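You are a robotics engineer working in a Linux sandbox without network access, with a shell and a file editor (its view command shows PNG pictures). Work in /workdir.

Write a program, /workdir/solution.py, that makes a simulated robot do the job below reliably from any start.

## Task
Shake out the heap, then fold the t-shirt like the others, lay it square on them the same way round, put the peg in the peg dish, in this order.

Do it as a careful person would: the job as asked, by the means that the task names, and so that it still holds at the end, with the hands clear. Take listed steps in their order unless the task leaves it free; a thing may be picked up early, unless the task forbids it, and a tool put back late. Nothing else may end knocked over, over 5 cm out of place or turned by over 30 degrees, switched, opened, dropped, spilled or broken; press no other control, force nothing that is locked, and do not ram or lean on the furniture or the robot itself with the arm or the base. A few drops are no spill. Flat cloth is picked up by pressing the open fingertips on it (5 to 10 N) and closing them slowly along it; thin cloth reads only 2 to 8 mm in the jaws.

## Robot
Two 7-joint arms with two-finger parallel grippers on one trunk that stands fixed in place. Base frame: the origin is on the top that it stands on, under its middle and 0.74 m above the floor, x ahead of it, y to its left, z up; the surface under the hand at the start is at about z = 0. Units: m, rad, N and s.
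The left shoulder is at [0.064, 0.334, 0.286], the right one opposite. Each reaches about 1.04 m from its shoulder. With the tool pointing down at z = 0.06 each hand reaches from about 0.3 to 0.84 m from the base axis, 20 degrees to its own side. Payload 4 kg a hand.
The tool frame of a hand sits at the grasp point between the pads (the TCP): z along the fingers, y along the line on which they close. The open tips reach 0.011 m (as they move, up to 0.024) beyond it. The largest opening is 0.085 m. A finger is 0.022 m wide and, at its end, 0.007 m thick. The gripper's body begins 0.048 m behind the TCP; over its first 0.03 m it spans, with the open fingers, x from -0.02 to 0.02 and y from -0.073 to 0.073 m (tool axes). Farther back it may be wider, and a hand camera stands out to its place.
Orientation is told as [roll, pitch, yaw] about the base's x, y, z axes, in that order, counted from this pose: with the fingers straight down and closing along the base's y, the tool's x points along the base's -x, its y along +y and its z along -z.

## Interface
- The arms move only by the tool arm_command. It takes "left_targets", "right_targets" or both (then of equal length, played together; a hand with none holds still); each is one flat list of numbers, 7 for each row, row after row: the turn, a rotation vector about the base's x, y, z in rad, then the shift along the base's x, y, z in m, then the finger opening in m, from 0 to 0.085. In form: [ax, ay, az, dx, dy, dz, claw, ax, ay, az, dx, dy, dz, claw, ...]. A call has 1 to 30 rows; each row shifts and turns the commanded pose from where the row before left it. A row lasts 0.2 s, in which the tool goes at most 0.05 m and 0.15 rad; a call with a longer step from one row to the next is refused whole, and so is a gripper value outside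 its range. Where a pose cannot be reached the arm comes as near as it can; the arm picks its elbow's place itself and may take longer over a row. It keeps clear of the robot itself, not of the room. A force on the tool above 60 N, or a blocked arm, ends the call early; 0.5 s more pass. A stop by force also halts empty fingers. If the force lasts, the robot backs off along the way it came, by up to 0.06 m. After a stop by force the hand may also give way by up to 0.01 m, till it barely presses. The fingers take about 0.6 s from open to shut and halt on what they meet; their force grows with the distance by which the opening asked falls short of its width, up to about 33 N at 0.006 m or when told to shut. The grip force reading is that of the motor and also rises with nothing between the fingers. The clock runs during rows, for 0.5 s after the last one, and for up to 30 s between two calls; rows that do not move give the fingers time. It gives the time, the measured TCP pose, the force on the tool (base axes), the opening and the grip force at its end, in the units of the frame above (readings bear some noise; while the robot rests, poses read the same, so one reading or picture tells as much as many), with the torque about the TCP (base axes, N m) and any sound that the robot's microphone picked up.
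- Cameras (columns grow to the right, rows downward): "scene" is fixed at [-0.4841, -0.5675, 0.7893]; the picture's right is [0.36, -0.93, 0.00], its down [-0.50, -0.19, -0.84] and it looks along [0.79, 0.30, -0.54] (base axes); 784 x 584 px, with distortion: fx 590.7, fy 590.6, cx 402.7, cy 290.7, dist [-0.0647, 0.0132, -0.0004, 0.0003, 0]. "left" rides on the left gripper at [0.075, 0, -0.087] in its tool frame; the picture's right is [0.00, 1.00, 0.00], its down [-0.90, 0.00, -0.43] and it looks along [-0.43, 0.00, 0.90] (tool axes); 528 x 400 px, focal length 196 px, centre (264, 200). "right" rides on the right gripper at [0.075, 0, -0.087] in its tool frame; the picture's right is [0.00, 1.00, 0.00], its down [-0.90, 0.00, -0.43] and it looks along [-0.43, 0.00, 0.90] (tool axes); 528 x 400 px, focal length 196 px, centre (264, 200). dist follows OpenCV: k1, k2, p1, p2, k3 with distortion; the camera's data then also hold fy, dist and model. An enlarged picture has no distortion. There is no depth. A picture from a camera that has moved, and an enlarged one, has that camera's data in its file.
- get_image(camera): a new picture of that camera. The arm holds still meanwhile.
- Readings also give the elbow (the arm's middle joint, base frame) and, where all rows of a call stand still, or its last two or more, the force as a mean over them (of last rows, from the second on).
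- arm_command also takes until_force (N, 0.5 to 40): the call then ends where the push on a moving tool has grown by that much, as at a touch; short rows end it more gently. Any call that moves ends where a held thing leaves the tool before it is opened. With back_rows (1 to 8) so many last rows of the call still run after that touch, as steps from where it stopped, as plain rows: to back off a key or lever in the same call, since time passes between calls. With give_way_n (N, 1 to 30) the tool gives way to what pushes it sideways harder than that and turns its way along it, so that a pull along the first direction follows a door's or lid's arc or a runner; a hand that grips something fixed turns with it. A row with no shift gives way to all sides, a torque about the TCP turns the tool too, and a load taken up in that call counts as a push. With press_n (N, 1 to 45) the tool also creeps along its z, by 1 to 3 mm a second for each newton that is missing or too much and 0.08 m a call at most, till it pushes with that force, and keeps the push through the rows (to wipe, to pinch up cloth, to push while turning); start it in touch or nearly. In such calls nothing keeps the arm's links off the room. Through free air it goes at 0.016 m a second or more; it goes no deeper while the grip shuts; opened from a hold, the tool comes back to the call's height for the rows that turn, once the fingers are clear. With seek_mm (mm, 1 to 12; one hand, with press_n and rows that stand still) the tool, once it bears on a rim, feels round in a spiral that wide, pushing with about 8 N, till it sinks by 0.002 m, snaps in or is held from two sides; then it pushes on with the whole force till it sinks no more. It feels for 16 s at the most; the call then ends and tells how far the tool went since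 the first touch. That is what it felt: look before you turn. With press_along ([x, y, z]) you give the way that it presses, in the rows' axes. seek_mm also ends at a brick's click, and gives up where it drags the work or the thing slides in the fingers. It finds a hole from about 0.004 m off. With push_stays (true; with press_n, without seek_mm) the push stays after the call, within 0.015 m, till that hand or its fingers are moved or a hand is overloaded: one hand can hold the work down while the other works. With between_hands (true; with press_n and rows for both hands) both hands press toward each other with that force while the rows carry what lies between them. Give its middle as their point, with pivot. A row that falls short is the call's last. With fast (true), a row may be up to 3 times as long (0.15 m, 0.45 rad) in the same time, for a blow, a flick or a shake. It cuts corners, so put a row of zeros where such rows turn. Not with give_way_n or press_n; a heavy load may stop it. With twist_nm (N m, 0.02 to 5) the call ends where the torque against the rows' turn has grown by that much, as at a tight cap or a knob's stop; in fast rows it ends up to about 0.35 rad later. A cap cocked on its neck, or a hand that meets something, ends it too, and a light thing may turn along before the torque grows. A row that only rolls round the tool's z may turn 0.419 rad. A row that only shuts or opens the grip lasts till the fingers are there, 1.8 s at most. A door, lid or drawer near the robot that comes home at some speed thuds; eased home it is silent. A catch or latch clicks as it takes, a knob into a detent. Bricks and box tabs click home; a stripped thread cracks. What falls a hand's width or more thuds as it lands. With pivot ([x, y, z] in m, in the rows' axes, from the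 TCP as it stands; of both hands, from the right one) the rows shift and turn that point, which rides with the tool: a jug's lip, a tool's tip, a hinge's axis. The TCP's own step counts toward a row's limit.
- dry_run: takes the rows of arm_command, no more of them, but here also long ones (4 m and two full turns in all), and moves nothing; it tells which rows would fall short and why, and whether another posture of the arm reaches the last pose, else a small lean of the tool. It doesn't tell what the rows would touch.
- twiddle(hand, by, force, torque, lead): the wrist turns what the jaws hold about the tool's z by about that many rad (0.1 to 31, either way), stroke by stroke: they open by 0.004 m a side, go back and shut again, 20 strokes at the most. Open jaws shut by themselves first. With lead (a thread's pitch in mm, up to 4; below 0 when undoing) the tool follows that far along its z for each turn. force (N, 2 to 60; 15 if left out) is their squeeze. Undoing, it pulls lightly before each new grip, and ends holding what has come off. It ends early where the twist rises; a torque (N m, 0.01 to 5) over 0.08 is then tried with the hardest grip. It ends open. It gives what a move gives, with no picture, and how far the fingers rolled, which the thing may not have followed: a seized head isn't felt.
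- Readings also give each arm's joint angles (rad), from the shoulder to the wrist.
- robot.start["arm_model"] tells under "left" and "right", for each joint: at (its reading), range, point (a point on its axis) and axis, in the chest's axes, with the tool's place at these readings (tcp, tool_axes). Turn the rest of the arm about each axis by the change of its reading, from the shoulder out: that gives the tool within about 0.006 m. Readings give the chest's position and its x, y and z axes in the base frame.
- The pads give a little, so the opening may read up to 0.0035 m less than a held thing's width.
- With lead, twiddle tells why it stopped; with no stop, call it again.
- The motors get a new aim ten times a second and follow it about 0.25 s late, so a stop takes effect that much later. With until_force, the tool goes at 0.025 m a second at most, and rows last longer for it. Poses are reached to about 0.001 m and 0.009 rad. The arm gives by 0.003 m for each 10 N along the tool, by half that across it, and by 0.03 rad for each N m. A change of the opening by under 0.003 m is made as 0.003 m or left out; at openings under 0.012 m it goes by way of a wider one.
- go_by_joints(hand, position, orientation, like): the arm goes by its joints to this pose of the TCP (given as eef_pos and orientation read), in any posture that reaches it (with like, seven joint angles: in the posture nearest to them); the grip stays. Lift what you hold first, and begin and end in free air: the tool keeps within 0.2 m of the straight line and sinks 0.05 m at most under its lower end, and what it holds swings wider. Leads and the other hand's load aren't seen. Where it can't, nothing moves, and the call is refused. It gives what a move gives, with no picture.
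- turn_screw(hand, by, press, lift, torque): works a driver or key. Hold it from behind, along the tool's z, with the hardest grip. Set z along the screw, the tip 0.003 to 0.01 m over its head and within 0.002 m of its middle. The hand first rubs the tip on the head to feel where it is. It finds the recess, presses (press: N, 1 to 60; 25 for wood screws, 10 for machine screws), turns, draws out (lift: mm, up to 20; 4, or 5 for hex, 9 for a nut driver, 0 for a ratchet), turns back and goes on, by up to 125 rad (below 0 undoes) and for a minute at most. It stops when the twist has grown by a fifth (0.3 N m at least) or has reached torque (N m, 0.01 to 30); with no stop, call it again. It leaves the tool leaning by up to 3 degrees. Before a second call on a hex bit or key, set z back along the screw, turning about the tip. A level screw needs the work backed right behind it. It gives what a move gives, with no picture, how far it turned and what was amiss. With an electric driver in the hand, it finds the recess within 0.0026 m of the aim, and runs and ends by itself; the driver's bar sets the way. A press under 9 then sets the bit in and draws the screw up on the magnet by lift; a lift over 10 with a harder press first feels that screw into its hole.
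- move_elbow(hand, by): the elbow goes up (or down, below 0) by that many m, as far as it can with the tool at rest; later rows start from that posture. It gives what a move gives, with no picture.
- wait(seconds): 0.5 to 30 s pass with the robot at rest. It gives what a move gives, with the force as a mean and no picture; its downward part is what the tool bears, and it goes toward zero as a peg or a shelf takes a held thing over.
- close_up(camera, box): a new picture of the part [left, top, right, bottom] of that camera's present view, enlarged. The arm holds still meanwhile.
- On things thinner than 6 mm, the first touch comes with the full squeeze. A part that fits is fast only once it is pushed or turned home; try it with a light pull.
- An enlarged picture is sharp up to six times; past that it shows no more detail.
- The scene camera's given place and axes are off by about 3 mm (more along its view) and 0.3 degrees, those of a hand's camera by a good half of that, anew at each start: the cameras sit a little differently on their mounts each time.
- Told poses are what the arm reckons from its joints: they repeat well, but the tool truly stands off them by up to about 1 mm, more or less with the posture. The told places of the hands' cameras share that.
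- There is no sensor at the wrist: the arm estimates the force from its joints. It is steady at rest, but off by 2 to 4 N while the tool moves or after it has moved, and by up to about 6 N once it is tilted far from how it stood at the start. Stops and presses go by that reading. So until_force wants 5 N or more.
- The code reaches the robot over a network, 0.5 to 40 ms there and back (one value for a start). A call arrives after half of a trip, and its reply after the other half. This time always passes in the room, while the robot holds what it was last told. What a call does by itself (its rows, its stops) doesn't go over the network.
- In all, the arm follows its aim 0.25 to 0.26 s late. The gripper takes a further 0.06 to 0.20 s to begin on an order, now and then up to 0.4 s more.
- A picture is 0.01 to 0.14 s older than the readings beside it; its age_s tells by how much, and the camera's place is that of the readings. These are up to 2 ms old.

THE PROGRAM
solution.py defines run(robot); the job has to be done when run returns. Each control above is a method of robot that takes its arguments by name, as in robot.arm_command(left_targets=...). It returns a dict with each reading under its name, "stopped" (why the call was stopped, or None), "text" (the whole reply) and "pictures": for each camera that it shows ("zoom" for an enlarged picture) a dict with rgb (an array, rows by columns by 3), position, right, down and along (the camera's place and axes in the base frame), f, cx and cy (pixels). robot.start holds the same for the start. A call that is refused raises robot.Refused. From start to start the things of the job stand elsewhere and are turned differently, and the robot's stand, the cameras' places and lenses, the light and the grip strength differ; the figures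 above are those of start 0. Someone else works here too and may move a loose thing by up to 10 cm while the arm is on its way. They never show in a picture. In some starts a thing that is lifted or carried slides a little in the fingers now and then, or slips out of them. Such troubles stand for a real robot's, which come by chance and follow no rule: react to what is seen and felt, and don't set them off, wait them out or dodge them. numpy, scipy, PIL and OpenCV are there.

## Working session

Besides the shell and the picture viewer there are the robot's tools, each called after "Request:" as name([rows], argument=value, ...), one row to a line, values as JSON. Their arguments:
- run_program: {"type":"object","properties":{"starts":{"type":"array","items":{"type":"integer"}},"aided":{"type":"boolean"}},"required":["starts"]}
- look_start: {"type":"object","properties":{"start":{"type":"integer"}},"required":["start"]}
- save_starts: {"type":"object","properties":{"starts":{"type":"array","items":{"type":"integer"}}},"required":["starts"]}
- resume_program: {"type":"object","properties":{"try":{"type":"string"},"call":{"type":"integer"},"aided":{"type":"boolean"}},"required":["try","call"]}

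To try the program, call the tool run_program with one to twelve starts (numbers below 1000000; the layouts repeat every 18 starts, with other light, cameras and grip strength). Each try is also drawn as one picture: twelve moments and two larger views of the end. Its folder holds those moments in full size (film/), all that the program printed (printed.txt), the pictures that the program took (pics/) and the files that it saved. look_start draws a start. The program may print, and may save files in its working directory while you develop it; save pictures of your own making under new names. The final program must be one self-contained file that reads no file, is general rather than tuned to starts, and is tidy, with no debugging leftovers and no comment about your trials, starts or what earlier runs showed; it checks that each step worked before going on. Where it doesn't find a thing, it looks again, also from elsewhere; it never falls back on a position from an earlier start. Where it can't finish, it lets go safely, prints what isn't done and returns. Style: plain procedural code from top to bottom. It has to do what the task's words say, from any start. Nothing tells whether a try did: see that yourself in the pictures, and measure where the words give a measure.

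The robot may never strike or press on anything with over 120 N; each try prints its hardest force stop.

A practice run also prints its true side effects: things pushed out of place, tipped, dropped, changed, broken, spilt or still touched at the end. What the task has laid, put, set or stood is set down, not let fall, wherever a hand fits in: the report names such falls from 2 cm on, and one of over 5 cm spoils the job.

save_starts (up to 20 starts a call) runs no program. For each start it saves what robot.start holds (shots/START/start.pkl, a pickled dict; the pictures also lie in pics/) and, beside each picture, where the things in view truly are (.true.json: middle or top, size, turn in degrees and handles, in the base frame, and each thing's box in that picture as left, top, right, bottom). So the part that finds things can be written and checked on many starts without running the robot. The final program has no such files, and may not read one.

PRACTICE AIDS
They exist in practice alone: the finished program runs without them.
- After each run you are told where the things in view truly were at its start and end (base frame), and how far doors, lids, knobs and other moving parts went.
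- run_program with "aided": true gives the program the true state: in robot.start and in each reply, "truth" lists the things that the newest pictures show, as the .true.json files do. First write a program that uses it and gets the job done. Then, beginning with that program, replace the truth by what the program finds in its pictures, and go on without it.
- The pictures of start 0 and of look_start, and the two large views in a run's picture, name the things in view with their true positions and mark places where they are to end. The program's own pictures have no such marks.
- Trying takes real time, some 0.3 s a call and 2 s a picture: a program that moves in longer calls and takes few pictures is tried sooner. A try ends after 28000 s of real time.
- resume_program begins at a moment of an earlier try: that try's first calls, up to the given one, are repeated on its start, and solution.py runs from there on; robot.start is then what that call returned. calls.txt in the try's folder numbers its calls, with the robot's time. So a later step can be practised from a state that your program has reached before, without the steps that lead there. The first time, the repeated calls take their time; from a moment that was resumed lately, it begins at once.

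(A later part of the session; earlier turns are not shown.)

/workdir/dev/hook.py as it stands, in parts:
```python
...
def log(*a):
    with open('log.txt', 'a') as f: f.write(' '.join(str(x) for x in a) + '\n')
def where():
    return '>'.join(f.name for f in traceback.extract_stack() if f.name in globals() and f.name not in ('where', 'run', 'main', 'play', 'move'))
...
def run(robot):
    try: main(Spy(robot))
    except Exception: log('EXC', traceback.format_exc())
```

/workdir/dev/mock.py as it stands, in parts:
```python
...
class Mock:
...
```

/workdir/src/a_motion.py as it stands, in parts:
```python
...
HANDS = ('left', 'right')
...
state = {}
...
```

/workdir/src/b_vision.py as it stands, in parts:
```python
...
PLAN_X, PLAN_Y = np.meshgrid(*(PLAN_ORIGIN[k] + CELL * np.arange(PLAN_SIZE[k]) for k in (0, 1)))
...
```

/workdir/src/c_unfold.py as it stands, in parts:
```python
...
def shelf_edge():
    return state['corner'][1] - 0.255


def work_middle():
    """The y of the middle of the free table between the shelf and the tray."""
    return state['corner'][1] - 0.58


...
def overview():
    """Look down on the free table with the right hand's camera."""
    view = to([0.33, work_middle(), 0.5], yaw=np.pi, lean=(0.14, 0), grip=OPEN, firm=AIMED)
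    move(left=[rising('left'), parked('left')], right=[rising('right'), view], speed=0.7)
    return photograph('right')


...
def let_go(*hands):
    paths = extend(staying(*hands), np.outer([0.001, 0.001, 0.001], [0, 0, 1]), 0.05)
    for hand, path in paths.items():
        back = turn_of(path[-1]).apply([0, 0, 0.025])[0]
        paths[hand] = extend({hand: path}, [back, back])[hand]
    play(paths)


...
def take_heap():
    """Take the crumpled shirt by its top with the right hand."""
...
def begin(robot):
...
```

```bash
cd /workdir; cat src/b_vision.py
```

```text
# ---------------------------------------------------------------- pictures
# Plans are pictures redrawn as seen from straight above: columns run along x, rows along y.

CELL = 0.002
PLAN_ORIGIN = np.array([-0.25, -1.0])
PLAN_SIZE = (550, 800)
PLAN_X, PLAN_Y = np.meshgrid(*(PLAN_ORIGIN[k] + CELL * np.arange(PLAN_SIZE[k]) for k in (0, 1)))


def camera_matrix(picture):
    right, down, along = (np.array(picture[key]) for key in ('right', 'down', 'along'))
    return np.array([picture['f'] * right + (picture['cx'] - 0.5) * along,
                     picture['f'] * down + (picture['cy'] - 0.5) * along, along])


def project(picture, points):
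    pixels = (np.asarray(points) - picture['position']) @ camera_matrix(picture).T
    return pixels[..., :2] / np.maximum(pixels[..., 2:], 1e-3)


def table_grey(picture):
    pixels = picture['rgb'][::6, ::6].reshape(-1, 3).astype(np.float32)
    greys = pixels[(pixels.min(1) > 50) & (np.ptp(pixels, axis=1) < 0.27 * pixels.max(1))]
    return np.median(greys, axis=0) if len(greys) > 100 else np.full(3, 130, np.float32)


def plan_view(picture, z):
    cells = np.array([[CELL, 0, 0], [0, CELL, 0], np.r_[PLAN_ORIGIN, z] - picture['position']]).T
    warp = camera_matrix(picture) @ cells
    rgb = cv2.GaussianBlur(picture['rgb'] * (130 / picture.get('grey', table_grey(picture))), (0, 0), 0.7)
    rgb = cv2.warpPerspective(rgb, warp, PLAN_SIZE, flags=cv2.INTER_LINEAR | cv2.WARP_INVERSE_MAP)
    rgb[warp[2, 0] * np.arange(PLAN_SIZE[0]) + warp[2, 1] * np.arange(PLAN_SIZE[1])[:, None] + warp[2, 2] < 0.01] = 0
    return rgb


def photograph(hand):
    return state['robot'].get_image(camera=hand)['pictures'][hand]


def enlarge(hand, picture, points):
    """A sharper picture of the part of the view that holds the points of the table."""
    pixels = project(picture, np.c_[points, np.zeros(len(points))])
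    size = np.array(picture['rgb'].shape[1::-1])
    half = size * np.clip(((np.ptp(pixels, axis=0) + 24) / size).max(), 0.18, 1) / 2
    middle = np.clip((pixels.min(0) + pixels.max(0)) / 2, half, size - half)
    box = np.r_[middle - half, middle + half].round().astype(int).tolist()
    return dict(state['robot'].close_up(camera=hand, box=box)['pictures']['zoom'], grey=table_grey(picture))


def colour_mask(rgb, colour):
    red, green, blue = cv2.split(rgb)
    total = red + green + blue + 30
    if colour == 'blue':
        return (blue - red > 0.1 * total) & (blue > green)
    if colour == 'green':
        return (green - red > 0.08 * total) & (green > blue)
    if colour == 'red':
        return (red - green > 0.13 * total) & (green - blue < 0.08 * total)
    return (green - blue > 0.1 * total) & (red > green)


def largest_blob(mask):
    """The largest patch of a mask, with its holes filled."""
    mask = cv2.morphologyEx(mask.astype(np.uint8), cv2.MORPH_OPEN, np.ones((3, 3), np.uint8))
    outlines = cv2.findContours(mask, cv2.RETR_EXTERNAL, cv2.CHAIN_APPROX_NONE)[0]
    blob = np.zeros_like(mask)
    if outlines:
        cv2.drawContours(blob, [max(outlines, key=cv2.contourArea)], -1, 1, -1)
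    return blob > 0


def points_of(mask):
    return np.c_[PLAN_X[mask], PLAN_Y[mask]]


def box_of(points):
    """Middle, long axis, length and width of the smallest rectangle round the points."""
    corners = cv2.boxPoints(cv2.minAreaRect((1000 * points).astype(np.float32))).astype(float) / 1000
    long, short = sorted((corners[1] - corners[0], corners[2] - corners[1]), key=np.linalg.norm, reverse=True)
    return corners.mean(0), unit(long), np.linalg.norm(long), np.linalg.norm(short)


def end_of(cloth, direction, radius=0.045):
    """The middle of the cloth that lies farthest in a direction."""
    return cloth[np.linalg.norm(cloth - cloth[np.argmax(cloth @ direction)], axis=1) < radius].mean(0)


def outline_of(mask):
    """The border of a patch, anticlockwise, with a point every cell's width."""
    border = max(cv2.findContours(mask.astype(np.uint8), cv2.RETR_EXTERNAL, cv2.CHAIN_APPROX_NONE)[0], key=len)
    border = gaussian_filter1d(border[::-1, 0] * CELL + PLAN_ORIGIN, 1.5, axis=0, mode='wrap')
    run = np.r_[0, np.cumsum(np.linalg.norm(np.diff(border, axis=0), axis=1))]
    return np.stack([np.interp(np.arange(0, run[-1], CELL), run, column) for column in border.T], 1)


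def corners_of(border, steps, least):
    """Where a border turns outward by more than an angle within so many steps, and by how much."""
    before, after = border - np.roll(border, steps, 0), np.roll(border, -steps, 0) - border
    turn = np.arctan2(before[:, 0] * after[:, 1] - before[:, 1] * after[:, 0], (before * after).sum(1))
    found = np.flatnonzero((turn > least) & (turn >= maximum_filter1d(turn, 2 * steps + 1, mode='wrap')))
    return list(zip(found, turn[found]))


def find_room_corner(picture):
    """Where the green mat of the next bench meets the back wall; the shelf and the side wall are reckoned from it."""
    mat = points_of(largest_blob(colour_mask(plan_view(picture, 0), 'green')))
    if len(mat) < 500:
        return None
    edge = np.percentile(mat[:, 1], 0.5) - 0.005
    return np.array([mat[mat[:, 1] < edge + 0.025, 0].max(), edge])


# ---------------------------------------------------------------- reading the shirt
# Places on the shirt are [down, sideways] from the middle between the two tips of its collar.

SHIRT_LENGTH, BODY_HALF, SLEEVE_REACH = 0.676, 0.245, 0.345
FOLDED_HALF, FOLDED_LENGTH = 0.143, 0.36
INSET = 0.014


def on_table(collar, places):
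    middle, down = collar
    return middle + np.asarray(places) @ np.array([down, across(down)])


def on_shirt(collar, points):
    middle, down = collar
    return (points - middle) @ np.array([down, across(down)]).T


def find_collar(border):
    """The shallow arc between two sharp tips: its middle and the way down the shirt, or None."""
    best, collar = 0.0055, None
    tips = corners_of(border, 6, 0.5)
    for first, first_turn in tips:
        for last, last_turn in tips:
            steps = (last - first) % len(border)
            width = np.linalg.norm(border[last] - border[first])
            if not (60 < steps < 100 and 0.125 < width < 0.16):
                continue
            guess = (border[first] + border[last]) / 2, across(unit(border[last] - border[first]))
            down, sideways = on_shirt(guess, np.roll(border, -first, 0)[:steps + 1]).T
            misfit = np.sqrt(np.mean((down - 0.016 * (1 - (2 * sideways / width) ** 2)) ** 2))
            misfit += 0.008 * max(0.85 - min(first_turn, last_turn), 0)
            if misfit < best:
                best, collar = misfit, guess
    return collar


def neckline_depth(rgb, collar):
    """How much darker than its surroundings the seam of the front neckline is, on its clearer half."""
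    blue, depths = rgb[..., 2], []
    for side in (-1, 1):
        angles = side * np.linspace(0.15, 1.2, 40)
        radii = np.arange(-0.012, 0.0125, 0.001)[:, None]
        places = np.dstack([(0.118 + radii) * np.cos(angles) - 0.01, (0.09 + radii) * np.sin(angles)])
        cells = ((on_table(collar, places) - PLAN_ORIGIN) / CELL).astype(np.float32)
        levels = np.log(cv2.remap(blue, cells[..., 0], cells[..., 1], cv2.INTER_LINEAR) + 1)
        depths.append(np.median(np.minimum(levels[:-10], levels[10:]) - levels[5:-5], axis=1).max())
    return max(depths)


def find_hem_corner(border, collar):
    """The corner of the hem on the side nearer the robot, as an index into the border, and that side; or None."""
    side = -np.sign(across(collar[1])[0])
    best, found = 1, None
    for index, _ in corners_of(border, 12, 0.8):
        down, sideways = on_shirt(collar, border[index])
        longer = np.hypot(down, sideways) - np.hypot(SHIRT_LENGTH, BODY_HALF)
        askew = np.arctan2(side * sideways, down) - np.arctan2(BODY_HALF, SHIRT_LENGTH)
        misfit = np.hypot((longer + 0.015) / 0.06, askew / 0.2)
        if misfit < best:
            best, found = misfit, (index, int(side))
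    return found


def square_hem(border, collar, index, side):
    """Where the fold line meets a hem that lies flat and single from its corner, or None."""
    walk = np.roll(border, -index, 0)
    hem, seam = (walk[::-1], walk) if side > 0 else (walk, walk[::-1])
    along_hem, along_seam = unit(hem[80] - hem[10]), unit(seam[120] - seam[10])
    crooked = np.abs((hem[10:80] - hem[10]) @ across(along_hem)).max()
    if crooked > 0.012 or abs(along_hem @ along_seam) > 0.22 or along_seam @ collar[1] > -0.97:
        return None
    inward = np.abs((hem[:80] - seam[25:120].mean(0)) @ across(along_seam))
    return hem[np.argmin(np.abs(inward - BODY_HALF + FOLDED_HALF))] + INSET * along_seam


def shoulder_spot(border, collar, side):
    """Just inside the shoulder's edge, where the fold line meets it."""
    places = on_shirt(collar, border)
    near = places[(np.abs(side * places[:, 1] - FOLDED_HALF) < 0.012) & (places[:, 0] < 0.09)]
    return on_table(collar, [near[:, 0].min() + INSET + 0.004, side * FOLDED_HALF]) if len(near) else None


def find_loose_corner(border, cloth):
    """On a shirt drawn out by two far ends: the loose corner of the hem and the way from it along the hem, or None."""
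    best, found = 0.6, None
    for side in (1, -1):
        end = end_of(cloth, [0.5, side])
        walk = np.roll(border, -np.argmin(np.linalg.norm(border - end - [0, 0.03 * side], axis=1)), axis=0)[::side]
        reach = np.linalg.norm(walk - end, axis=1)
        first = np.argmax(reach > 0.17)
        for k in range(first + 60, min(first + 220, len(walk) - 15)):
            way = unit(walk[first] - walk[k])
            crooked = np.abs((walk[first:k] - walk[k]) @ across(way)).max()
            turn = np.arccos(np.clip(unit(walk[k - 14] - walk[k]) @ unit(walk[k] - walk[k + 14]), -1, 1))
            score = turn - 25 * crooked - 6 * max(abs(reach[k] - 0.43) - 0.03, 0)
            if score > best and way[0] > 0.3 and way[1] * side > 0.25:
                best, found = score, (walk[k], unit(walk[k - 50] - walk[k - 4]))
    return found


def folded_shape(border, collar):
    """For a shirt with both sides folded in: its axis as a collar, its length, and how far it is off a neat band."""
    down, sideways = on_shirt(collar, border).T
    length = np.percentile(down[np.abs(sideways) < 0.1], 90)
    edges = [(down > 0.08) & (down < length - 0.04) & (side * sideways > 0) for side in (1, -1)]
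    if length < 0.25 or min(edge.sum() for edge in edges) < 40:
        return collar, length, 1
    slope, offset = np.mean([np.polyfit(down[edge], sideways[edge], 1) for edge in edges], 0)
    axis = on_table(collar, [0, offset]), unit(collar[1] + slope * across(collar[1]))
    down, sideways = on_shirt(axis, border).T
    flaw = max(np.abs(np.abs(sideways[edges[0] | edges[1]]) - FOLDED_HALF).max(), abs(offset), -down.min())
    return axis, np.median(down[(np.abs(sideways) < 0.11) & (down > 0.15)]), flaw
```

```bash
cd /workdir; cat src/c_unfold.py
```

```text
# ---------------------------------------------------------------- handling cloth

def shelf_edge():
    return state['corner'][1] - 0.255


def work_middle():
    """The y of the middle of the free table between the shelf and the tray."""
    return state['corner'][1] - 0.58


def parked(hand):
    if hand == 'left':
        return to([0.19, min(shelf_edge() - 0.11, 0.12), 0.38], yaw=2.0, grip=OPEN, firm=STEADY)
    return to([0.3, -0.6, 0.4], yaw=2.4, grip=OPEN, firm=STEADY)


def beside_shelf(point):
    """Where a hand can come down or go up on its way to or from a point of the table."""
    return [point[0], min(point[1], shelf_edge() - 0.1)]


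def shirt_mask(picture, z=0.005):
    wall, edge = state['corner']
    pile = (PLAN_Y < edge - 0.92) & (PLAN_X < wall - 0.33)
    return largest_blob(colour_mask(plan_view(picture, z), 'blue') & ~pile & (PLAN_Y < edge) & (PLAN_X > wall - 0.8))


def rising(hand):
    x, y, z = state[hand][:3]
    return to(beside_shelf([x, y]), z=max(z, 0.16), lean=None)


def overview():
    """Look down on the free table with the right hand's camera."""
    view = to([0.33, work_middle(), 0.5], yaw=np.pi, lean=(0.14, 0), grip=OPEN, firm=AIMED)
    move(left=[rising('left'), parked('left')], right=[rising('right'), view], speed=0.7)
    return photograph('right')


def tip_reach(opening):
    """How far the fingertips stand beyond the TCP."""
    return 0.0571 * np.sqrt(1 - ((opening / 2 - 0.005) / 0.0571) ** 2) - 0.0328


def pinch(spots, opening=0.06, floor=0.0):
    """Press the open fingertips on flat cloth and close them slowly along it. spots: hand -> (point, yaw)."""
    points = {hand: [to(beside_shelf(point), z=floor + 0.15, yaw=yaw, grip=opening, firm=STEADY),
                     to(point, z=floor + 0.06, firm=PINCH), to(z=floor + 0.035, firm=PINCH)]
              for hand, (point, yaw) in spots.items()}
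    paths = extend(route(speed=[0.7, 0.4, 0.15], **points), np.zeros((3, 3)))
    for path in paths.values():
        lean = np.linalg.norm(path[-1, 3:5])
        path[-3:, 2] = floor + tip_reach(opening) * np.cos(lean) + 0.011 * np.sin(lean) + np.array([0.004, 0, 0])
    play(paths)
    grips = np.r_[np.arange(opening - 0.012, 0.011, -0.012), 0, 0, 0, 0]
    rises = np.diff(tip_reach(np.r_[opening, opening, grips[:-1]]))
    rises[-4:] = [0.0006, -0.0012, 0.0012, 0.0012]
    play(extend(staying(*spots), np.outer(rises, [0, 0, 1]), grips))
    check_holds(*spots)


def let_go(*hands):
    paths = extend(staying(*hands), np.outer([0.001, 0.001, 0.001], [0, 0, 1]), 0.05)
    for hand, path in paths.items():
        back = turn_of(path[-1]).apply([0, 0, 0.025])[0]
        paths[hand] = extend({hand: path}, [back, back])[hand]
    play(paths)


def shaken(paths, times=2):
    return extend(paths, np.outer([0, -0.09] + [0.09, -0.09] * times + [0.05, 0.04, 0], [0, 0, 1]))


def take_heap():
    """Take the crumpled shirt by its top with the right hand."""
    for height in (0.095, 0.05, 0):
        cloth = points_of(shirt_mask(overview(), 0.05))
        if len(cloth) < 1000:
            raise Setback('the shirt is not in sight')
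        point = cloth[np.argmin(np.linalg.norm(cloth - cloth.mean(0), axis=1))]
        yaw = jaw_yaw('right', point, across(point - SHOULDER['right'][:2]))
        if height == 0:
            return pinch({'right': (point, yaw)})
        paths = route(right=[to(point, z=0.2, yaw=yaw, firm=STEADY), to(z=height, firm=PINCH)], speed=[0.7, 0.3])
        play(extend(paths, np.outer([0, 0.001, 0.001, 0.001, 0.001], [0, 0, 1]), [OPEN, 0, 0, 0, 0]))
        if holds('right'):
            return


def take_lowest_tip(hand, longest):
    """Shake the shirt from one hand, trail its lowest end on the table and pinch that with the other hand.

    Returns the length of the cloth between the two grips."""
    free, side, middle = OTHER[hand], 1 if hand == 'left' else -1, work_middle()
    start = np.array([0.47, middle - 0.13 * side])
    end = np.array([0.27, middle + 0.22]) if hand == 'left' else np.array([0.36, middle - 0.27])
    way = unit(end - start)
    yaw = heading(start - SHOULDER[hand][:2]) + np.pi
    halfway = (np.array(beside_shelf(state[hand])) + start) / 2
    waypoints = {hand: [rising(hand), to(halfway, z=0.45, yaw=yaw), to(start, z=longest + 0.1)],
                 free: [rising(free), parked(free), parked(free)]}
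    paths = route(speed=0.55, **waypoints)
    shake = shaken({hand: paths[hand]})[hand]
    play({hand: shake, free: extend(paths, np.zeros((len(shake) - len(paths[free]), 3)))[free]})
    check_holds(hand)
    low = longest - np.linalg.norm(end - start)
    view = start + 0.05 * way + 0.1 * unit(SHOULDER[free][:2] - start)
    outward = unit(view - SHOULDER[free][:2])
    view = to(view, z=0.36, yaw=heading(outward) + np.pi, lean=0.3 * outward, firm=STEADY)
    waypoints = {hand: [to(z=longest), to((start + end) / 2, z=(longest + low) / 2), to(end, z=low, firm=(1, 1, 2))],
                 free: [parked(free), parked(free), view]}
    move(speed=[0.25, 0.35, 0.35], **waypoints)
    while True:
        cloth = points_of(shirt_mask(photograph(free)))
        behind = (end - cloth) @ way
        if len(cloth) > 200 and behind.max() > 0.13:
            break
        if state[hand][2] < 0.1:
            raise Setback('no end of the shirt trails on the table')
        end = end + 0.06 * way
        move(speed=0.3, **{hand: [to(end, z=max(state[hand][2] - 0.17, 0.06), lean=None, firm=STEADY)]})
    tip = end_of(cloth, -way)
    length = state[hand][2] + np.linalg.norm(tip - end)
    pinch({free: (tip, jaw_yaw(free, tip, across(way)))})
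    return length


def carry(span, stations, speed, raised=None):
    """Poses that take the edge held between the hands, kept along y, through stations of the left hand.

    A hand that holds beyond the fold line is raised by as much, so that the shirt hangs square."""
    turned = state['right'][5] + np.pi / 2 - heading(state['left'] - state['right'])
    yaws = {'left': np.pi / 2, 'right': np.pi / 2 if turned < np.pi + 0.4 else 1.5 * np.pi}
    waypoints = {}
    for hand, offset in (('left', 0), ('right', span)):
        extra = (BODY_HALF - FOLDED_HALF) * (hand == raised)
        waypoints[hand] = [to([x, y - offset, z + extra * (z > 0.035)], yaw=yaws[hand], firm=LOOSE if z > 0.1 else STEADY)
                           for x, y, z in stations]
        if state['left'][2] < 0.1:
            waypoints[hand].insert(0, rising(hand))
    return route(speed=speed, **waypoints)


def lay_out(span, depth, raised=None):
    """Shake the shirt stretched between the hands and draw it out over the table, away from the robot."""
    far = state['corner'][0] - 0.085
    near = max(far - depth - 0.02, 0.14)
    tucked = max(depth + near - far, 0)
    high = shelf_edge() - (0.02 if raised != 'left' and depth > 0.45 else 0.04)
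    low = max(work_middle() - 0.28 + span, high)
    hanging = [(0.26, high - 0.04, depth * 0.7 + 0.1), (near + tucked + 0.01, high, depth + 0.1)]
    play(shaken(carry(span, hanging, 0.45, raised), 1))
    check_holds(*HANDS)
    top = near + depth - tucked
    stations = [(near + tucked, high, depth + 0.01), (near, high, depth - tucked), (top - 0.2, high, 0.2),
                (far - 0.02, (low + 2 * high) / 3, 0.04), (far, low, 0.03)]
    play(carry(span, stations, 0.3, raised))
    check_holds(*HANDS)
    let_go(*HANDS)


def draw_out(hand, longest):
    """Change hands to the lowest tip till the grips lie far apart, then lay the shirt out between them."""
    for attempt in range(4):
        length = take_lowest_tip(hand, longest)
        if longest > 0.7 and length > 0.66:
            break
        let_go(hand)
        hand, longest = OTHER[hand], 0.78
    lay_out(min(length - 0.04, 0.69), 0.37)


def pinch_pair(first, second, opening=0.06):
    """Pinch two spots, the jaws travelling across the line between them; returns the hand at the first."""
    hands = HANDS if first[1] > second[1] else HANDS[::-1]
    pinch({hand: (spot, jaw_yaw(hand, spot, across(first - second))) for hand, spot in zip(hands, (first, second))},
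          opening)
    return hands[0]


def lay_open(spot, other, span, beyond):
    """Lift the shirt by two spots of one side and lay it out again, which turns it over."""
    hand = pinch_pair(spot, other)
    lay_out(span, FOLDED_HALF + SLEEVE_REACH, hand if beyond else None)


def begin(robot):
    state.update(robot=robot, corner=np.array([0.63, 0.42]))
    for hand in HANDS:
        state[hand] = np.array([0, 0, 0, 0, 0, 1.0, OPEN])
    take_reading(robot.start)
    corner = find_room_corner(robot.start['pictures']['left'])
    move(left=[to([0.36, 0.0, 0.36], yaw=np.pi / 2, firm=AIMED)], right=[to([0.36, -0.5, 0.36], yaw=2.2, firm=STEADY)], speed=0.7)
    if corner is None:
        corner = find_room_corner(photograph('left'))
    if corner is not None:
        state['corner'] = corner
```

```bash
cd /workdir; cat src/d_fold.py src/f_job.py; cat dev/hook.py; cat dev/main1.py dev/m1.py dev/mm.sh dev/lg.sh
```

```text
# ---------------------------------------------------------------- folding

def lay_down_fold(outward):
    """Open the jaws a little and sweep the pinched tufts flat before leaving them."""
    shifts = [[0.002 * outward, 0, 0.001], [0.004 * outward, 0, 0], [0.004 * outward, 0, 0.002],
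              [0.015 * outward, 0, 0.004], [0.015 * outward, 0, 0.012], [0, 0, 0.03]]
    play(extend(staying(*HANDS), shifts, 0.03))


def fold_sides(shoulder, hem):
    """Hang the shirt from one fold line and lay it down in a zigzag, so that both sides go under it."""
    pinch_pair(shoulder, hem, 0.05)
    span = np.linalg.norm(shoulder - hem)
    width, depth = 2 * FOLDED_HALF, FOLDED_HALF + SLEEVE_REACH
    far, y = state['corner'][0] - 0.08, shelf_edge() - 0.03
    start = far - (depth - width)
    play(shaken(carry(span, [(start - 0.08, y - 0.02, 0.35), (start - 0.04, y - 0.01, depth + 0.08)], 0.35), 0))
    check_holds(*HANDS)
    stations = [(start - 0.03, y - 0.01, depth + 0.03), (far - 0.02, y, width + 0.02), (far - 0.02, y, width - 0.02),
                (far - width + 0.07, y + 0.01, 0.07), (far - width + 0.005, y + 0.02, 0.032)]
    play(carry(span, stations, 0.25))
    check_holds(*HANDS)
    lay_down_fold(-1)


def fold_in_half(axis):
    """Lift the band by the line of its last fold and lay it back with the collar on top, pointing away."""
    turn = -heading(-axis[1])
    spots = {hand: on_table(axis, [FOLDED_LENGTH, side * (FOLDED_HALF - INSET)]) for hand, side in zip(HANDS, (-1, 1))}
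    yaws = {'left': np.pi / 2 - turn, 'right': np.pi / 2 - turn + np.pi * (turn > 0)}
    pinch({hand: (spots[hand], yaws[hand]) for hand in HANDS}, 0.05)
    far, y = state['corner'][0] - 0.11, work_middle() + 0.03
    middle = (spots['left'] + spots['right']) / 2
    waypoints = {hand: [] for hand in HANDS}
    for share, z in ((0, 0.2), (0, FOLDED_LENGTH + 0.05), (0.33, 0.42), (0.67, 0.42), (1, 0.42)):
        spin = Rotation.from_rotvec([0, 0, share * turn]).as_matrix()[:2, :2]
        for hand in HANDS:
            point = middle + share * ([far, y] - middle) + spin @ (spots[hand] - middle)
            waypoints[hand].append(to(point, z=z, yaw=yaws[hand] + share * turn, firm=(0.6, 0.2, 3)))
    play(extend(route(speed=0.3, **waypoints), np.zeros((2, 3))))
    check_holds(*HANDS)
    half = FOLDED_HALF - INSET
    stations = [(far, FOLDED_LENGTH + 0.02), (far - FOLDED_LENGTH + 0.06, 0.07), (far - FOLDED_LENGTH - 0.02, 0.034)]
    move(speed=0.25, **{hand: [to([x, y + side * half, z], firm=(1, 0.3, 3)) for x, z in stations]
                        for hand, side in zip(HANDS, (1, -1))})
    check_holds(*HANDS)
    lay_down_fold(-1)


def look():
    """The plan of the free table and the shirt's patch in it."""
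    picture = overview()
    cloth = points_of(shirt_mask(picture))
    if len(cloth) < 1000:
        raise Setback('the shirt is not in sight')
    picture = enlarge('right', picture, cloth)
    return plan_view(picture, 0.005), shirt_mask(picture)


def advance():
    """Look at the shirt and do the next thing that it needs; returns its axis once it is folded."""
    rgb, mask = look()
    border, cloth = outline_of(mask), points_of(mask)
    area = len(cloth) * CELL ** 2
    collar = find_collar(border)
    log('SEE area', round(area, 3), 'collar', collar)
    if collar:
        front = colour_mask(rgb, 'yellow')[mask].sum() > 100 or neckline_depth(rgb, collar) > 0.02
        axis, length, flaw = folded_shape(border, collar)
        log('SEE logo', colour_mask(rgb, 'yellow')[mask].sum(), 'neck', neckline_depth(rgb, collar), 'shape', axis, length, flaw)
        if front and flaw < 0.04 and abs(length - FOLDED_LENGTH) < 0.05:
            return axis
        if front and flaw < 0.04 and abs(length - SHIRT_LENGTH) < 0.035:
            return fold_in_half(axis)
        corner = find_hem_corner(border, collar)
        shoulder = corner and shoulder_spot(border, collar, corner[1])
        log('SEE corner', corner, corner and on_shirt(collar, border[corner[0]]), 'shoulder', shoulder)
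        if shoulder is not None:
            hem = square_hem(border, collar, *corner)
            log('SEE hem', hem)
            if hem is None:
                tip = end_of(cloth[np.linalg.norm(cloth - border[corner[0]], axis=1) < 0.06], collar[1])
                return lay_open(tip, shoulder, SHIRT_LENGTH - 0.09, True)
            if front:
                return fold_sides(shoulder, hem)
            return lay_open(hem, shoulder, np.linalg.norm(hem - shoulder), False)
    loose = find_loose_corner(border, cloth)
    log('SEE loose', loose)
    if loose and area > 0.16:
        corner, way = loose
        shoulder = end_of(cloth, [0.5, -np.sign(way[1])])
        hem = corner + (BODY_HALF - FOLDED_HALF) * way - INSET * np.sign(way[1]) * across(way)
        return lay_open(shoulder, hem, np.clip(np.linalg.norm(shoulder - hem) - 0.01, 0.5, 0.6), True)
    if area < 0.06:
        take_heap()
        return draw_out('right', 0.58)
    tip = end_of(cloth, unit((loose[0] if loose else border[np.argmin(border[:, 0])]) - cloth.mean(0)))
    pinch({'right': (tip, jaw_yaw('right', tip, across(tip - SHOULDER['right'][:2])))})
    return draw_out('right', 0.78)


# ---- development harness
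import time, pickle, os, re, sys, traceback
np.set_printoptions(precision=3, suppress=True, linewidth=220)
DEV = dict(n=0, t0=time.time(), cpu=time.process_time())
START = int(re.findall(r'start(\d+)', os.getcwd())[0]) if re.findall(r'start(\d+)', os.getcwd()) else -1
def log(*a):
    with open('log.txt', 'a') as f: f.write(' '.join(str(x) for x in a) + '\n')
def where():
    return '>'.join(f.name for f in traceback.extract_stack() if f.name in globals() and f.name not in ('where', 'run', 'main', 'play', 'move'))
class Spy:
    def __init__(self, robot): self.robot = robot; self.start = robot.start; self.Refused = robot.Refused
    def __getattr__(self, name):
        def call(**kw):
            cpu = time.process_time() - DEV['cpu']
            r = getattr(self.robot, name)(**kw); DEV['n'] += 1; n = DEV['n']
            head = f"#{n} [{time.time()-DEV['t0']:.0f}s t={r.get('t', 0):.1f} cpu={cpu:.2f}] {name} {where()}"
            T = next((t for t in r.get('truth') or [] if isinstance(t, dict) and 'lies_open' in t), None)
            if name in ('get_image', 'close_up'):
                log(head, *(['\n     T', {k: v for k, v in T.items() if k not in ('box', 'name', 'corners')}] if T else []))
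                p = r['pictures']['zoom' if name == 'close_up' else kw['camera']]
                pickle.dump(dict(p, truth=T, corner=state['corner'], poses={h: state[h].copy() for h in HANDS}), open(f"p{n:03d}_{('x>'+where()).split('>')[-2]}_{kw['camera']}{'z' if name == 'close_up' else ''}.pkl", 'wb'))
            elif 'left_eef_pos' in r:
                hs = [h for h in HANDS if h + '_targets' in kw or kw.get('hand') == h]
                rows = len(kw.get(hs[0] + '_targets', [])) // 7 if hs else 0
                log(head, f"rows={rows} stop={r['stopped']}", *[f"\n     {h[0]} {np.array(r[h+'_eef_pos'])} o={state[h][3:6].round(2)} F={r[h+'_wrist_force']} w={r[h+'_grip_width']} f={r[h+'_finger_force']} q={np.round(r[h+'_joint angles'], 2)}" for h in hs])
                for k, v in r.items():
                    if k not in ('stopped', 'text', 't', 'truth', 'pictures') and not k.startswith(('left_', 'right_', 'chest')) and 'allow a turn' not in k: log('     !!', k, v)
            pickle.dump({k: v for k, v in state.items() if k not in ('robot', 'reply')}, open(f's{n:03d}.st', 'wb'))
            DEV['cpu'] = time.process_time()
            return r
        return call
def restore(robot, folder, n):
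    state.update(pickle.load(open(f'/workdir/runs/{folder}/s{n:03d}.st', 'rb')), robot=robot); DEV['n'] = n
    r = robot.start if 'left_joint angles' in robot.start else robot.wait(seconds=0.5)
    take_reading(r)
print = log
def run(robot):
    try: main(Spy(robot))
    except Exception: log('EXC', traceback.format_exc())
def look():
    p = overview()
    c = points_of(shirt_mask(p))
    enlarge('right', p, np.c_[c, 0 * c[:, 0]])
    return shirt_mask(p)
def main(robot):
    begin(robot)
    try:
        take_heap()
        draw_out('right', 0.58)
        for k in range(2):
            mask = look()
            score, corner, way = find_hem_corner(mask)
            log('area', mask.sum() * 4e-6, score, corner, way)
            if mask.sum() * 4e-6 > 0.15:
                break
            point = corner + 0.02 * unit(points_of(mask).mean(0) - corner)
            pinch({'right': (point, jaw_yaw('right', point, [0, 1]))})
            draw_out('right', 0.78)
        open_out(mask, corner, way)
    except Setback as e:
        log('SETBACK', e)
        let_go(*HANDS)
    look()
import sys,os; sys.path.insert(0,'/workdir/dev'); from mock import *
os.makedirs('/tmp/mock',exist_ok=True); os.chdir('/tmp/mock'); os.system('rm -f *')
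exec(''.join(open('/workdir/'+f).read() for f in ('src/a_motion.py','src/b_vision.py','src/c_unfold.py','dev/hook.py')))
n=int(sys.argv[1]); heap={12:(0.081,-0.165),6:(0.181,-0.065),0:(0.169,-0.135)}[n]
def shirt_mask(p,z=0):
    w=where()
    if 'take_heap' in w: c=heap
    elif state['left'][6]==0: c=(0.45,work_middle()-0.12)
    else: c=(0.43,work_middle()-0.02)
    return np.hypot(PLAN_X-c[0],PLAN_Y-c[1])<0.045
def main(robot):
    begin(robot); take_heap(); draw_out('right',0.58); overview()
    for s in (1,-1):
        far=state['corner'][0]-0.09; m=work_middle()+0.045
        mask=np.hypot(PLAN_X-far,PLAN_Y-m-0.345*s)<0.02
        open_out(mask,np.array([far-0.36,m-0.11*s]),np.array([0.8,-0.6*s])); overview()
run(Mock(n,globals()))
#!/bin/bash
# mm.sh script pattern
for n in ${3:-12 6 0}; do python dev/$1 $n; echo == $n; grep -B3 -E "BAD" /tmp/mock/log.txt | cut -c1-230;  grep -A30 EXC /tmp/mock/log.txt; [ -n "$2" ] && grep -A2 -E "^#.*$2" /tmp/mock/log.txt | grep -v '!!\|^--' | sed 's/F=.*q=/q=/; s/arm_command//; s/stop=None//' | paste -sd' ' | sed 's/#/\n#/g; s/  */ /g'; done
#!/bin/bash
# compact log
grep -v "^     T " $1/log.txt | sed 's/ arm_command//; s/ stop=None//; s/ cpu=[0-9.]*//; s/F=\[[^]]*, \([^],]*\)\]/Fz=\1/' | awk '/^     [lr] /{printf "%s",$0; next}{printf "\n%s",$0}' | sed 's/  */ /g; s/\[ /[/g; s/ \]/]/g' | grep -E "${2:-.}"
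```

```bash
cd /workdir; cat dev/mock.py; cat dev/show.py; cat dev/t4.py; cat dev/util.py; nproc; free -g
```

```text
import sys; sys.path.insert(0,'/workdir/dev')
import kin, numpy as np, pickle, time
from scipy.spatial.transform import Rotation as Rot
class Mock:
    Refused=RuntimeError
    def __init__(s,n,G):
        s.start=pickle.load(open(f'/workdir/shots/{n}/start.pkl','rb')); s.G=G; s.t=0
        s.q={h:np.array(s.start[h+'_joint angles']) for h in ('left','right')}; s.g={h:0.085 for h in s.q}; s.worst=9
    def reply(s):
        r=dict(t=s.t,stopped=None,text='')
        for h in s.q:
            t,R,_,_=kin.fk(h,s.q[h]); r[h+'_eef_pos']=t; r[h+'_orientation']=Rot.from_matrix(R@kin.R0).as_euler('xyz'); r[h+'_joint angles']=s.q[h].copy()
            r[h+'_grip_width']=max(s.g[h],0.003); r[h+'_wrist_force']=[0,0,0]; r[h+'_finger_force']=0
        return r
    def arm_command(s,left_targets=None,right_targets=None,fast=False,**kw):
        rows={h:np.reshape(v,(-1,7)) for h,v in (('left',left_targets),('right',right_targets)) if v}
        P={h:list(kin.fk(h,s.q[h])[:2]) for h in rows}; info={h:dict(err=0,room=9,j6=9,lim=9) for h in rows}; arm=9; t0=s.t
        for h in rows:
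            assert len(rows[h])<=30
            assert np.linalg.norm(rows[h][:,:3],axis=1).max()<=(0.45 if fast else 0.15) and np.linalg.norm(rows[h][:,3:6],axis=1).max()<=(0.15 if fast else 0.05),rows[h]
        for i in range(len(next(iter(rows.values())))):
            dt=0.2
            for h in rows:
                r=rows[h][i]; q0=s.q[h]; s.g[h]=r[6]
                for k in range(3):
                    P[h]=[P[h][0]+r[3:6]/3,Rot.from_rotvec(r[:3]/3).as_matrix()@P[h][1]]; s.q[h],e=kin.ik(h,*P[h],s.q[h],20)
                    I=info[h]; I['err']=max(I['err'],e); I['j6']=min(I['j6'],s.q[h][5]); I['lim']=min(I['lim'],(s.G['JOINT_LIMITS']-abs(s.q[h])).min())
                    I['room']=min(I['room'],s.G['room_clearance'](s.G['arm_spheres'](h,s.q[h][None],np.array([r[6]])))[0,:-1].min())
                dt=max(dt,abs(s.q[h]-q0).max()/1.2)
            a,b=kin.chain('left',s.q['left']),kin.chain('right',s.q['right'])
            arm=min(arm,min(kin.segd(a[i],a[i+1],b[j],b[j+1]) for i in range(5) for j in range(5)))
            s.t+=dt
        s.t+=0.5
        r=s.reply()
        bad=arm<0.125 or any(I['err']>0.003 or I['room']<0.012 or I['j6']<0.1 for I in info.values())
        r[('BAD ' if bad else 'ok ')+f'dt={s.t-t0:.1f} arm={arm:.3f}']={h:{k:round(float(v),3) for k,v in I.items()} for h,I in info.items()}
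        return r
    def get_image(s,camera): return dict(s.reply(),pictures={camera:{}})
    def close_up(s,camera,box): return dict(s.reply(),pictures={'zoom':{}})
import sys; sys.path.insert(0,'/workdir/dev')
from util import *
def marked(f,res=0.002,x=(-0.1,0.78),y=(-0.9,0.5),z=0.005,raw=False):
    p=load(f)
    if raw: return p['rgb']
    im=top(p,z,x,y,res).copy(); T=p.get('truth')
    if T:
        for k,c in list(enumerate(T['own_corners']))+[('N',T['neck'])]:
            q=(int((y[1]-c[1])/res),int((x[1]-c[0])/res)); cv2.circle(im,q,3,(255,0,255),1); cv2.putText(im,str(k),(q[0]+4,q[1]),0,0.45,(255,0,255))
    return im
if __name__=='__main__':
    out,cols,w=sys.argv[1],int(sys.argv[2]),int(sys.argv[3]); fs=[f for f in sys.argv[4:] if f!='raw']
    sheet([marked(f,raw='raw' in sys.argv) for f in fs],cols,'/workdir/v/'+out+'.png',w or None,[f.replace('runs/','')[:-4] for f in fs])
import sys; sys.path.insert(0,'/workdir/dev'); from util import *
exec(''.join(open('/workdir/src/'+f).read() for f in ('a_motion.py','b_vision.py','c_unfold.py','d_fold.py','f_job.py')))
np.set_printoptions(precision=3,suppress=True,linewidth=200)
def log(*a): print('    ',*a)
for name in 'fold_in_half lay_open fold_sides take_heap draw_out pinch'.split():
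    globals()[name]=(lambda name: lambda *a: print('  ->',name,*a))(name)
for f in sys.argv[1:]:
    p=load(f); state['corner']=p['corner']; print(f)
    look=lambda: (plan_view(p,0.005),shirt_mask(p))
    r=advance()
    if r: print('  -> folded',r)
import pickle, numpy as np, cv2, json, glob, os
from PIL import Image
def load(f):
    if f.endswith('.pkl'): return pickle.load(open(f,'rb'))
    d=json.load(open(f[:-4]+'.json')); d={k:(np.array(v) if isinstance(v,list) else v) for k,v in d.items()}
    d['rgb']=np.array(Image.open(f).convert('RGB')); return d
def proj(p,P):
    d=np.asarray(P,float)-p['position']; z=d@p['along']; x=d@p['right']/z; y=d@p['down']/z
    if 'dist' in p:
        k1,k2,p1,p2,k3=p['dist']; r=x*x+y*y; s=1+k1*r+k2*r*r+k3*r**3
        x,y=x*s+2*p1*x*y+p2*(r+2*x*x),y*s+p1*(r+2*y*y)+2*p2*x*y
    u=p['f']*x+p['cx']; v=p.get('fy',p['f'])*y+p['cy']
    return np.where(z>0,u,-1e4),np.where(z>0,v,-1e4)
def ray(p,u,v):
    x=(u-p['cx'])/p['f']; y=(v-p['cy'])/p.get('fy',p['f'])
    if 'dist' in p:
        x,y=cv2.undistortPoints(np.array([[[x,y]]],float),np.eye(3),np.array(p['dist'],float))[0,0]
    return p['along']+x*p['right']+y*p['down']
def onz(p,u,v,z=0):
    r=ray(p,u,v); return p['position']+r*(z-p['position'][2])/r[2]
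def tri(obs):
    A=np.zeros((3,3));b=np.zeros(3)
    for p,u,v in obs:
        r=ray(p,u,v);r/=np.linalg.norm(r);M=np.eye(3)-np.outer(r,r);A+=M;b+=M@p['position']
    return np.linalg.solve(A,b)
def top(p,z=0,x=(-0.25,0.8),y=(-0.95,0.6),res=0.002,grid=True):
    X,Y=np.meshgrid(np.arange(x[1],x[0],-res),np.arange(y[1],y[0],-res),indexing='ij')
    u,v=proj(p,np.stack([X,Y,np.full_like(X,z)],-1))
    im=cv2.remap(p['rgb'],(u-0.5).astype('f4'),(v-0.5).astype('f4'),cv2.INTER_LINEAR)
    if grid:
        for gx in np.arange(np.ceil(x[0]*10)/10,x[1],0.1):
            r=int(round((x[1]-gx)/res)); im[r:r+1,::3]=(255,255,0); cv2.putText(im,f'{gx:.1f}',(0,r),0,0.35,(255,0,0))
        for gy in np.arange(np.ceil(y[0]*10)/10,y[1],0.1):
            c=int(round((y[1]-gy)/res)); im[::3,c:c+1]=(255,255,0); cv2.putText(im,f'{gy:.1f}',(c,10),0,0.35,(255,0,0))
    return im
def sheet(ims,cols,name,w=None,labels=None):
    ims=[np.array(Image.open(i).convert('RGB')) if isinstance(i,str) else i for i in ims]
    if w: ims=[cv2.resize(i,(w,int(i.shape[0]*w/i.shape[1])),interpolation=cv2.INTER_AREA) for i in ims]
    W=max(i.shape[1] for i in ims);H=max(i.shape[0] for i in ims)
    out=np.zeros((H*((len(ims)+cols-1)//cols),W*cols,3),'u1')
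    for k,i in enumerate(ims):
        out[k//cols*H:k//cols*H+i.shape[0],k%cols*W:k%cols*W+i.shape[1]]=i
        if labels: cv2.putText(out,str(labels[k]),(k%cols*W+4,k//cols*H+16),0,0.5,(255,255,0),1)
    Image.fromarray(out).save(name)
2
               total        used        free      shared  buff/cache   available
Mem:               3           0           3           0           0           3
Swap:              0           0           0
```

View /workdir/start0/pics/000_scene.png

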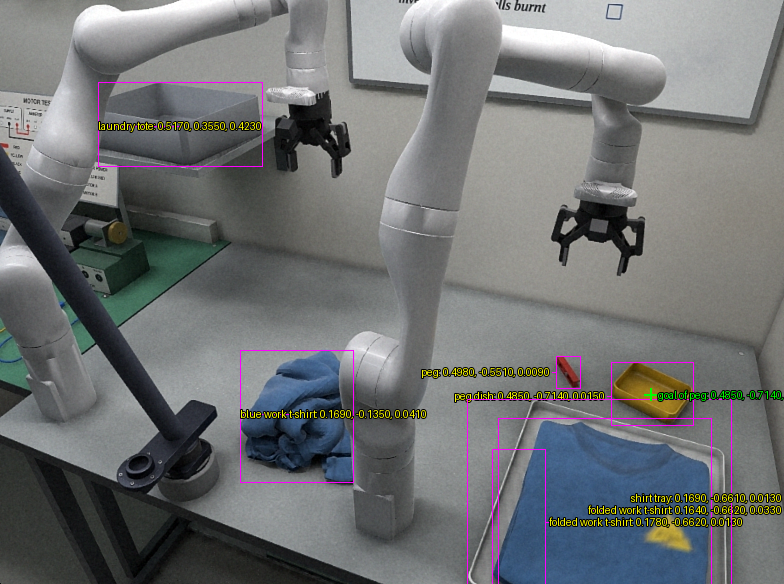

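```bash
cd /workdir; cat > dev/m2.py <<'EOF'
import sys,os; sys.path.insert(0,'/workdir/dev'); from mock import *
os.makedirs('/tmp/mock',exist_ok=True); os.chdir('/tmp/mock'); os.system('rm -f *')
exec(''.join(open('/workdir/'+f).read() for f in ('src/a_motion.py','src/b_vision.py','src/c_unfold.py','src/d_fold.py','dev/hook.py')))
n=int(sys.argv[1]); heap={12:(0.081,-0.165),6:(0.181,-0.065),0:(0.169,-0.135)}[n]
def shirt_mask(p,z=0):
    w=where()
    if 'take_heap' in w: c=heap
    elif state['left'][6]==0: c=(0.45,work_middle()-0.12)
    else: c=(0.43,work_middle()-0.02)
    return np.hypot(PLAN_X-c[0],PLAN_Y-c[1])<0.045
def attempt(f,*a):
    try: f(*a)
    except Setback as e: log('BAD setback',e); let_go(*HANDS)
    overview()
def main(robot):
    begin(robot); take_heap(); attempt(draw_out,'right',0.58)
    A=np.array
    far=state['corner'][0]-0.09; m=work_middle()+0.045
    for s in (1,-1):
        attempt(lay_open,A([far,m+0.345*s]),A([far-0.28,m-0.17*s]),0.58,True)
    y=shelf_edge()-0.03
    attempt(lay_open,A([far-0.3,y-0.6]),A([far-0.28,y]),0.6,False)
    attempt(fold_sides,A([far-0.3,y-0.6]),A([far-0.28,y]))
    for s in (1,-1):
        attempt(fold_in_half,(A([far-0.13,y-0.31+0.34*s]),A([0,-s*1.0])))
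run(Mock(n,globals()))
EOF
time dev/mm.sh m2.py ""
```

```text
== 12
#52 [6s t=125.2 cpu=0.13] arm_command attempt>fold_in_half rows=14 stop=None 
     l [0.267 0.051 0.082] o=[0.06 0.08 1.58] F=[0, 0, 0] w=0.003 f=0 q=[ 3.05 -1.01  1.66  2.36  1.4   0.99 -0.95] 
     r [ 0.154 -0.248  0.034] o=[-0.24 -0.52  1.58] F=[0, 0, 0] w=0.003 f=0 q=[ 0.81  0.72 -0.21  2.39  0.35  0.66 -2.91]
     !! BAD dt=4.0 arm=0.188 {'left': {'err': 0.175, 'room': -0.073, 'j6': 0.498, 'lim': -0.004}, 'right': {'err': 0.0, 'room': 0.054, 'j6': 0.658, 'lim': 0.144}}
BAD setback a hand fell short
#53 [6s t=126.9 cpu=0.00] arm_command attempt>let_go rows=6 stop=None 
     l [0.264 0.061 0.134] o=[ 0.05 -0.2   1.84] F=[0, 0, 0] w=0.05 f=0 q=[ 2.95 -0.92  1.48  2.32  1.18  1.05 -0.82] 
     r [ 0.165 -0.223  0.079] o=[-0.24 -0.52  1.58] F=[0, 0, 0] w=0.05 f=0 q=[ 0.77  0.59 -0.27  2.29  0.27  0.88 -2.84]
     !! BAD dt=1.7 arm=0.170 {'left': {'err': 0.0, 'room': -0.073, 'j6': 0.992, 'lim': -0.004}, 'right': {'err': 0.0, 'room': 0.079, 'j6': 0.658, 'lim': 0.144}}
#54 [7s t=130.4 cpu=0.07] arm_command attempt>overview rows=11 stop=None 
     l [0.19  0.066 0.38 ] o=[ 0.3  -0.38  2.03] F=[0, 0, 0] w=0.085 f=0 q=[ 2.88 -0.72  0.59  2.04  0.86  1.65 -1.2 ] 
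     r [ 0.33  -0.149  0.5  ] o=[ 0.16 -0.    3.12] F=[0, 0, 0] w=0.085 f=0 q=[ 0.36 -0.02 -0.31  1.27  0.09  1.77 -0.66]
     !! BAD dt=3.6 arm=0.173 {'left': {'err': 0.004, 'room': -0.033, 'j6': 0.748, 'lim': -0.004}, 'right': {'err': 0.0, 'room': 0.128, 'j6': 0.895, 'lim': 0.231}}
#55 [7s t=130.4 cpu=0.00] get_image attempt>overview>photograph
BAD setback the left arm has no clear way
== 6
#21 [2s t=49.5 cpu=0.17] arm_command attempt>lay_open>pinch_pair>pinch rows=15 stop=None 
     l [0.652 0.347 0.021] o=[0.29 0.54 4.21] F=[0, 0, 0] w=0.06 f=0 q=[ 0.7   1.08  0.77  1.59 -0.13  0.5  -1.28] 
     r [ 0.372 -0.168  0.021] o=[-0.11 -0.2   4.21] F=[0, 0, 0] w=0.06 f=0 q=[ 0.44  0.73 -0.2   1.97  0.37  0.69  0.16]
     !! BAD dt=3.5 arm=0.129 {'left': {'err': 0.0, 'room': 0.008, 'j6': 0.498, 'lim': 0.36}, 'right': {'err': 0.0, 'room': 0.083, 'j6': 0.695, 'lim': 0.256}}
--
#56 [7s t=135.0 cpu=0.09] arm_command attempt>fold_in_half>pinch rows=13 stop=None 
     l [ 0.651 -0.038  0.022] o=[-0.07 -0.14  0.  ] F=[0, 0, 0] w=0.05 f=0 q=[ 0.69  1.28  0.75  0.7  -0.89  1.38  2.95] 
     r [ 0.393 -0.038  0.022] o=[-0.11 -0.    3.14] F=[0, 0, 0] w=0.05 f=0 q=[ 0.56  0.78 -0.17  1.77  0.08  0.69 -0.75]
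     !! BAD dt=4.3 arm=0.103 {'left': {'err': 0.0, 'room': 0.014, 'j6': 1.035, 'lim': 0.086}, 'right': {'err': 0.0, 'room': 0.085, 'j6': 0.69, 'lim': 0.3}}
#57 [7s t=137.1 cpu=0.00] arm_command attempt>fold_in_half>pinch rows=8 stop=None 
     l [ 0.651 -0.038  0.027] o=[-0.07 -0.14  0.  ] F=[0, 0, 0] w=0.003 f=0 q=[ 0.69  1.27  0.75  0.7  -0.88  1.38  2.94] 
     r [ 0.393 -0.038  0.027] o=[-0.11 -0.    3.14] F=[0, 0, 0] w=0.003 f=0 q=[ 0.55  0.77 -0.18  1.77  0.08  0.7  -0.75]
     !! BAD dt=2.1 arm=0.113 {'left': {'err': 0.0, 'room': 0.014, 'j6': 1.376, 'lim': 0.103}, 'right': {'err': 0.0, 'room': 0.085, 'j6': 0.69, 'lim': 0.761}}
== 0
#56 [6s t=133.3 cpu=0.09] arm_command attempt>fold_in_half>pinch rows=13 stop=None 
     l [ 0.645 -0.148  0.022] o=[ 0.11 -0.07 -0.01] F=[0, 0, 0] w=0.05 f=0 q=[-2.38 -1.35 -2.53  0.43 -0.61  1.31  2.63] 
     r [ 0.387 -0.148  0.022] o=[-0.16 -0.    3.14] F=[0, 0, 0] w=0.05 f=0 q=[ 0.33  0.72 -0.16  1.95  0.06  0.62 -0.52]
     !! BAD dt=4.3 arm=0.110 {'left': {'err': 0.0, 'room': 0.002, 'j6': 0.99, 'lim': 0.082}, 'right': {'err': 0.0, 'room': 0.085, 'j6': 0.623, 'lim': 0.325}}
#57 [6s t=135.4 cpu=0.00] arm_command attempt>fold_in_half>pinch rows=8 stop=None 
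     l [ 0.645 -0.148  0.027] o=[ 0.11 -0.07 -0.01] F=[0, 0, 0] w=0.003 f=0 q=[-2.38 -1.34 -2.52  0.43 -0.61  1.32  2.63] 
     r [ 0.387 -0.148  0.027] o=[-0.16 -0.    3.14] F=[0, 0, 0] w=0.003 f=0 q=[ 0.33  0.7  -0.17  1.95  0.06  0.64 -0.52]
     !! BAD dt=2.1 arm=0.110 {'left': {'err': 0.0, 'room': 0.047, 'j6': 1.31, 'lim': 0.418}, 'right': {'err': 0.0, 'room': 0.085, 'j6': 0.623, 'lim': 0.577}}
real	0m22.307s
user	0m29.904s
sys	0m0.320s
```

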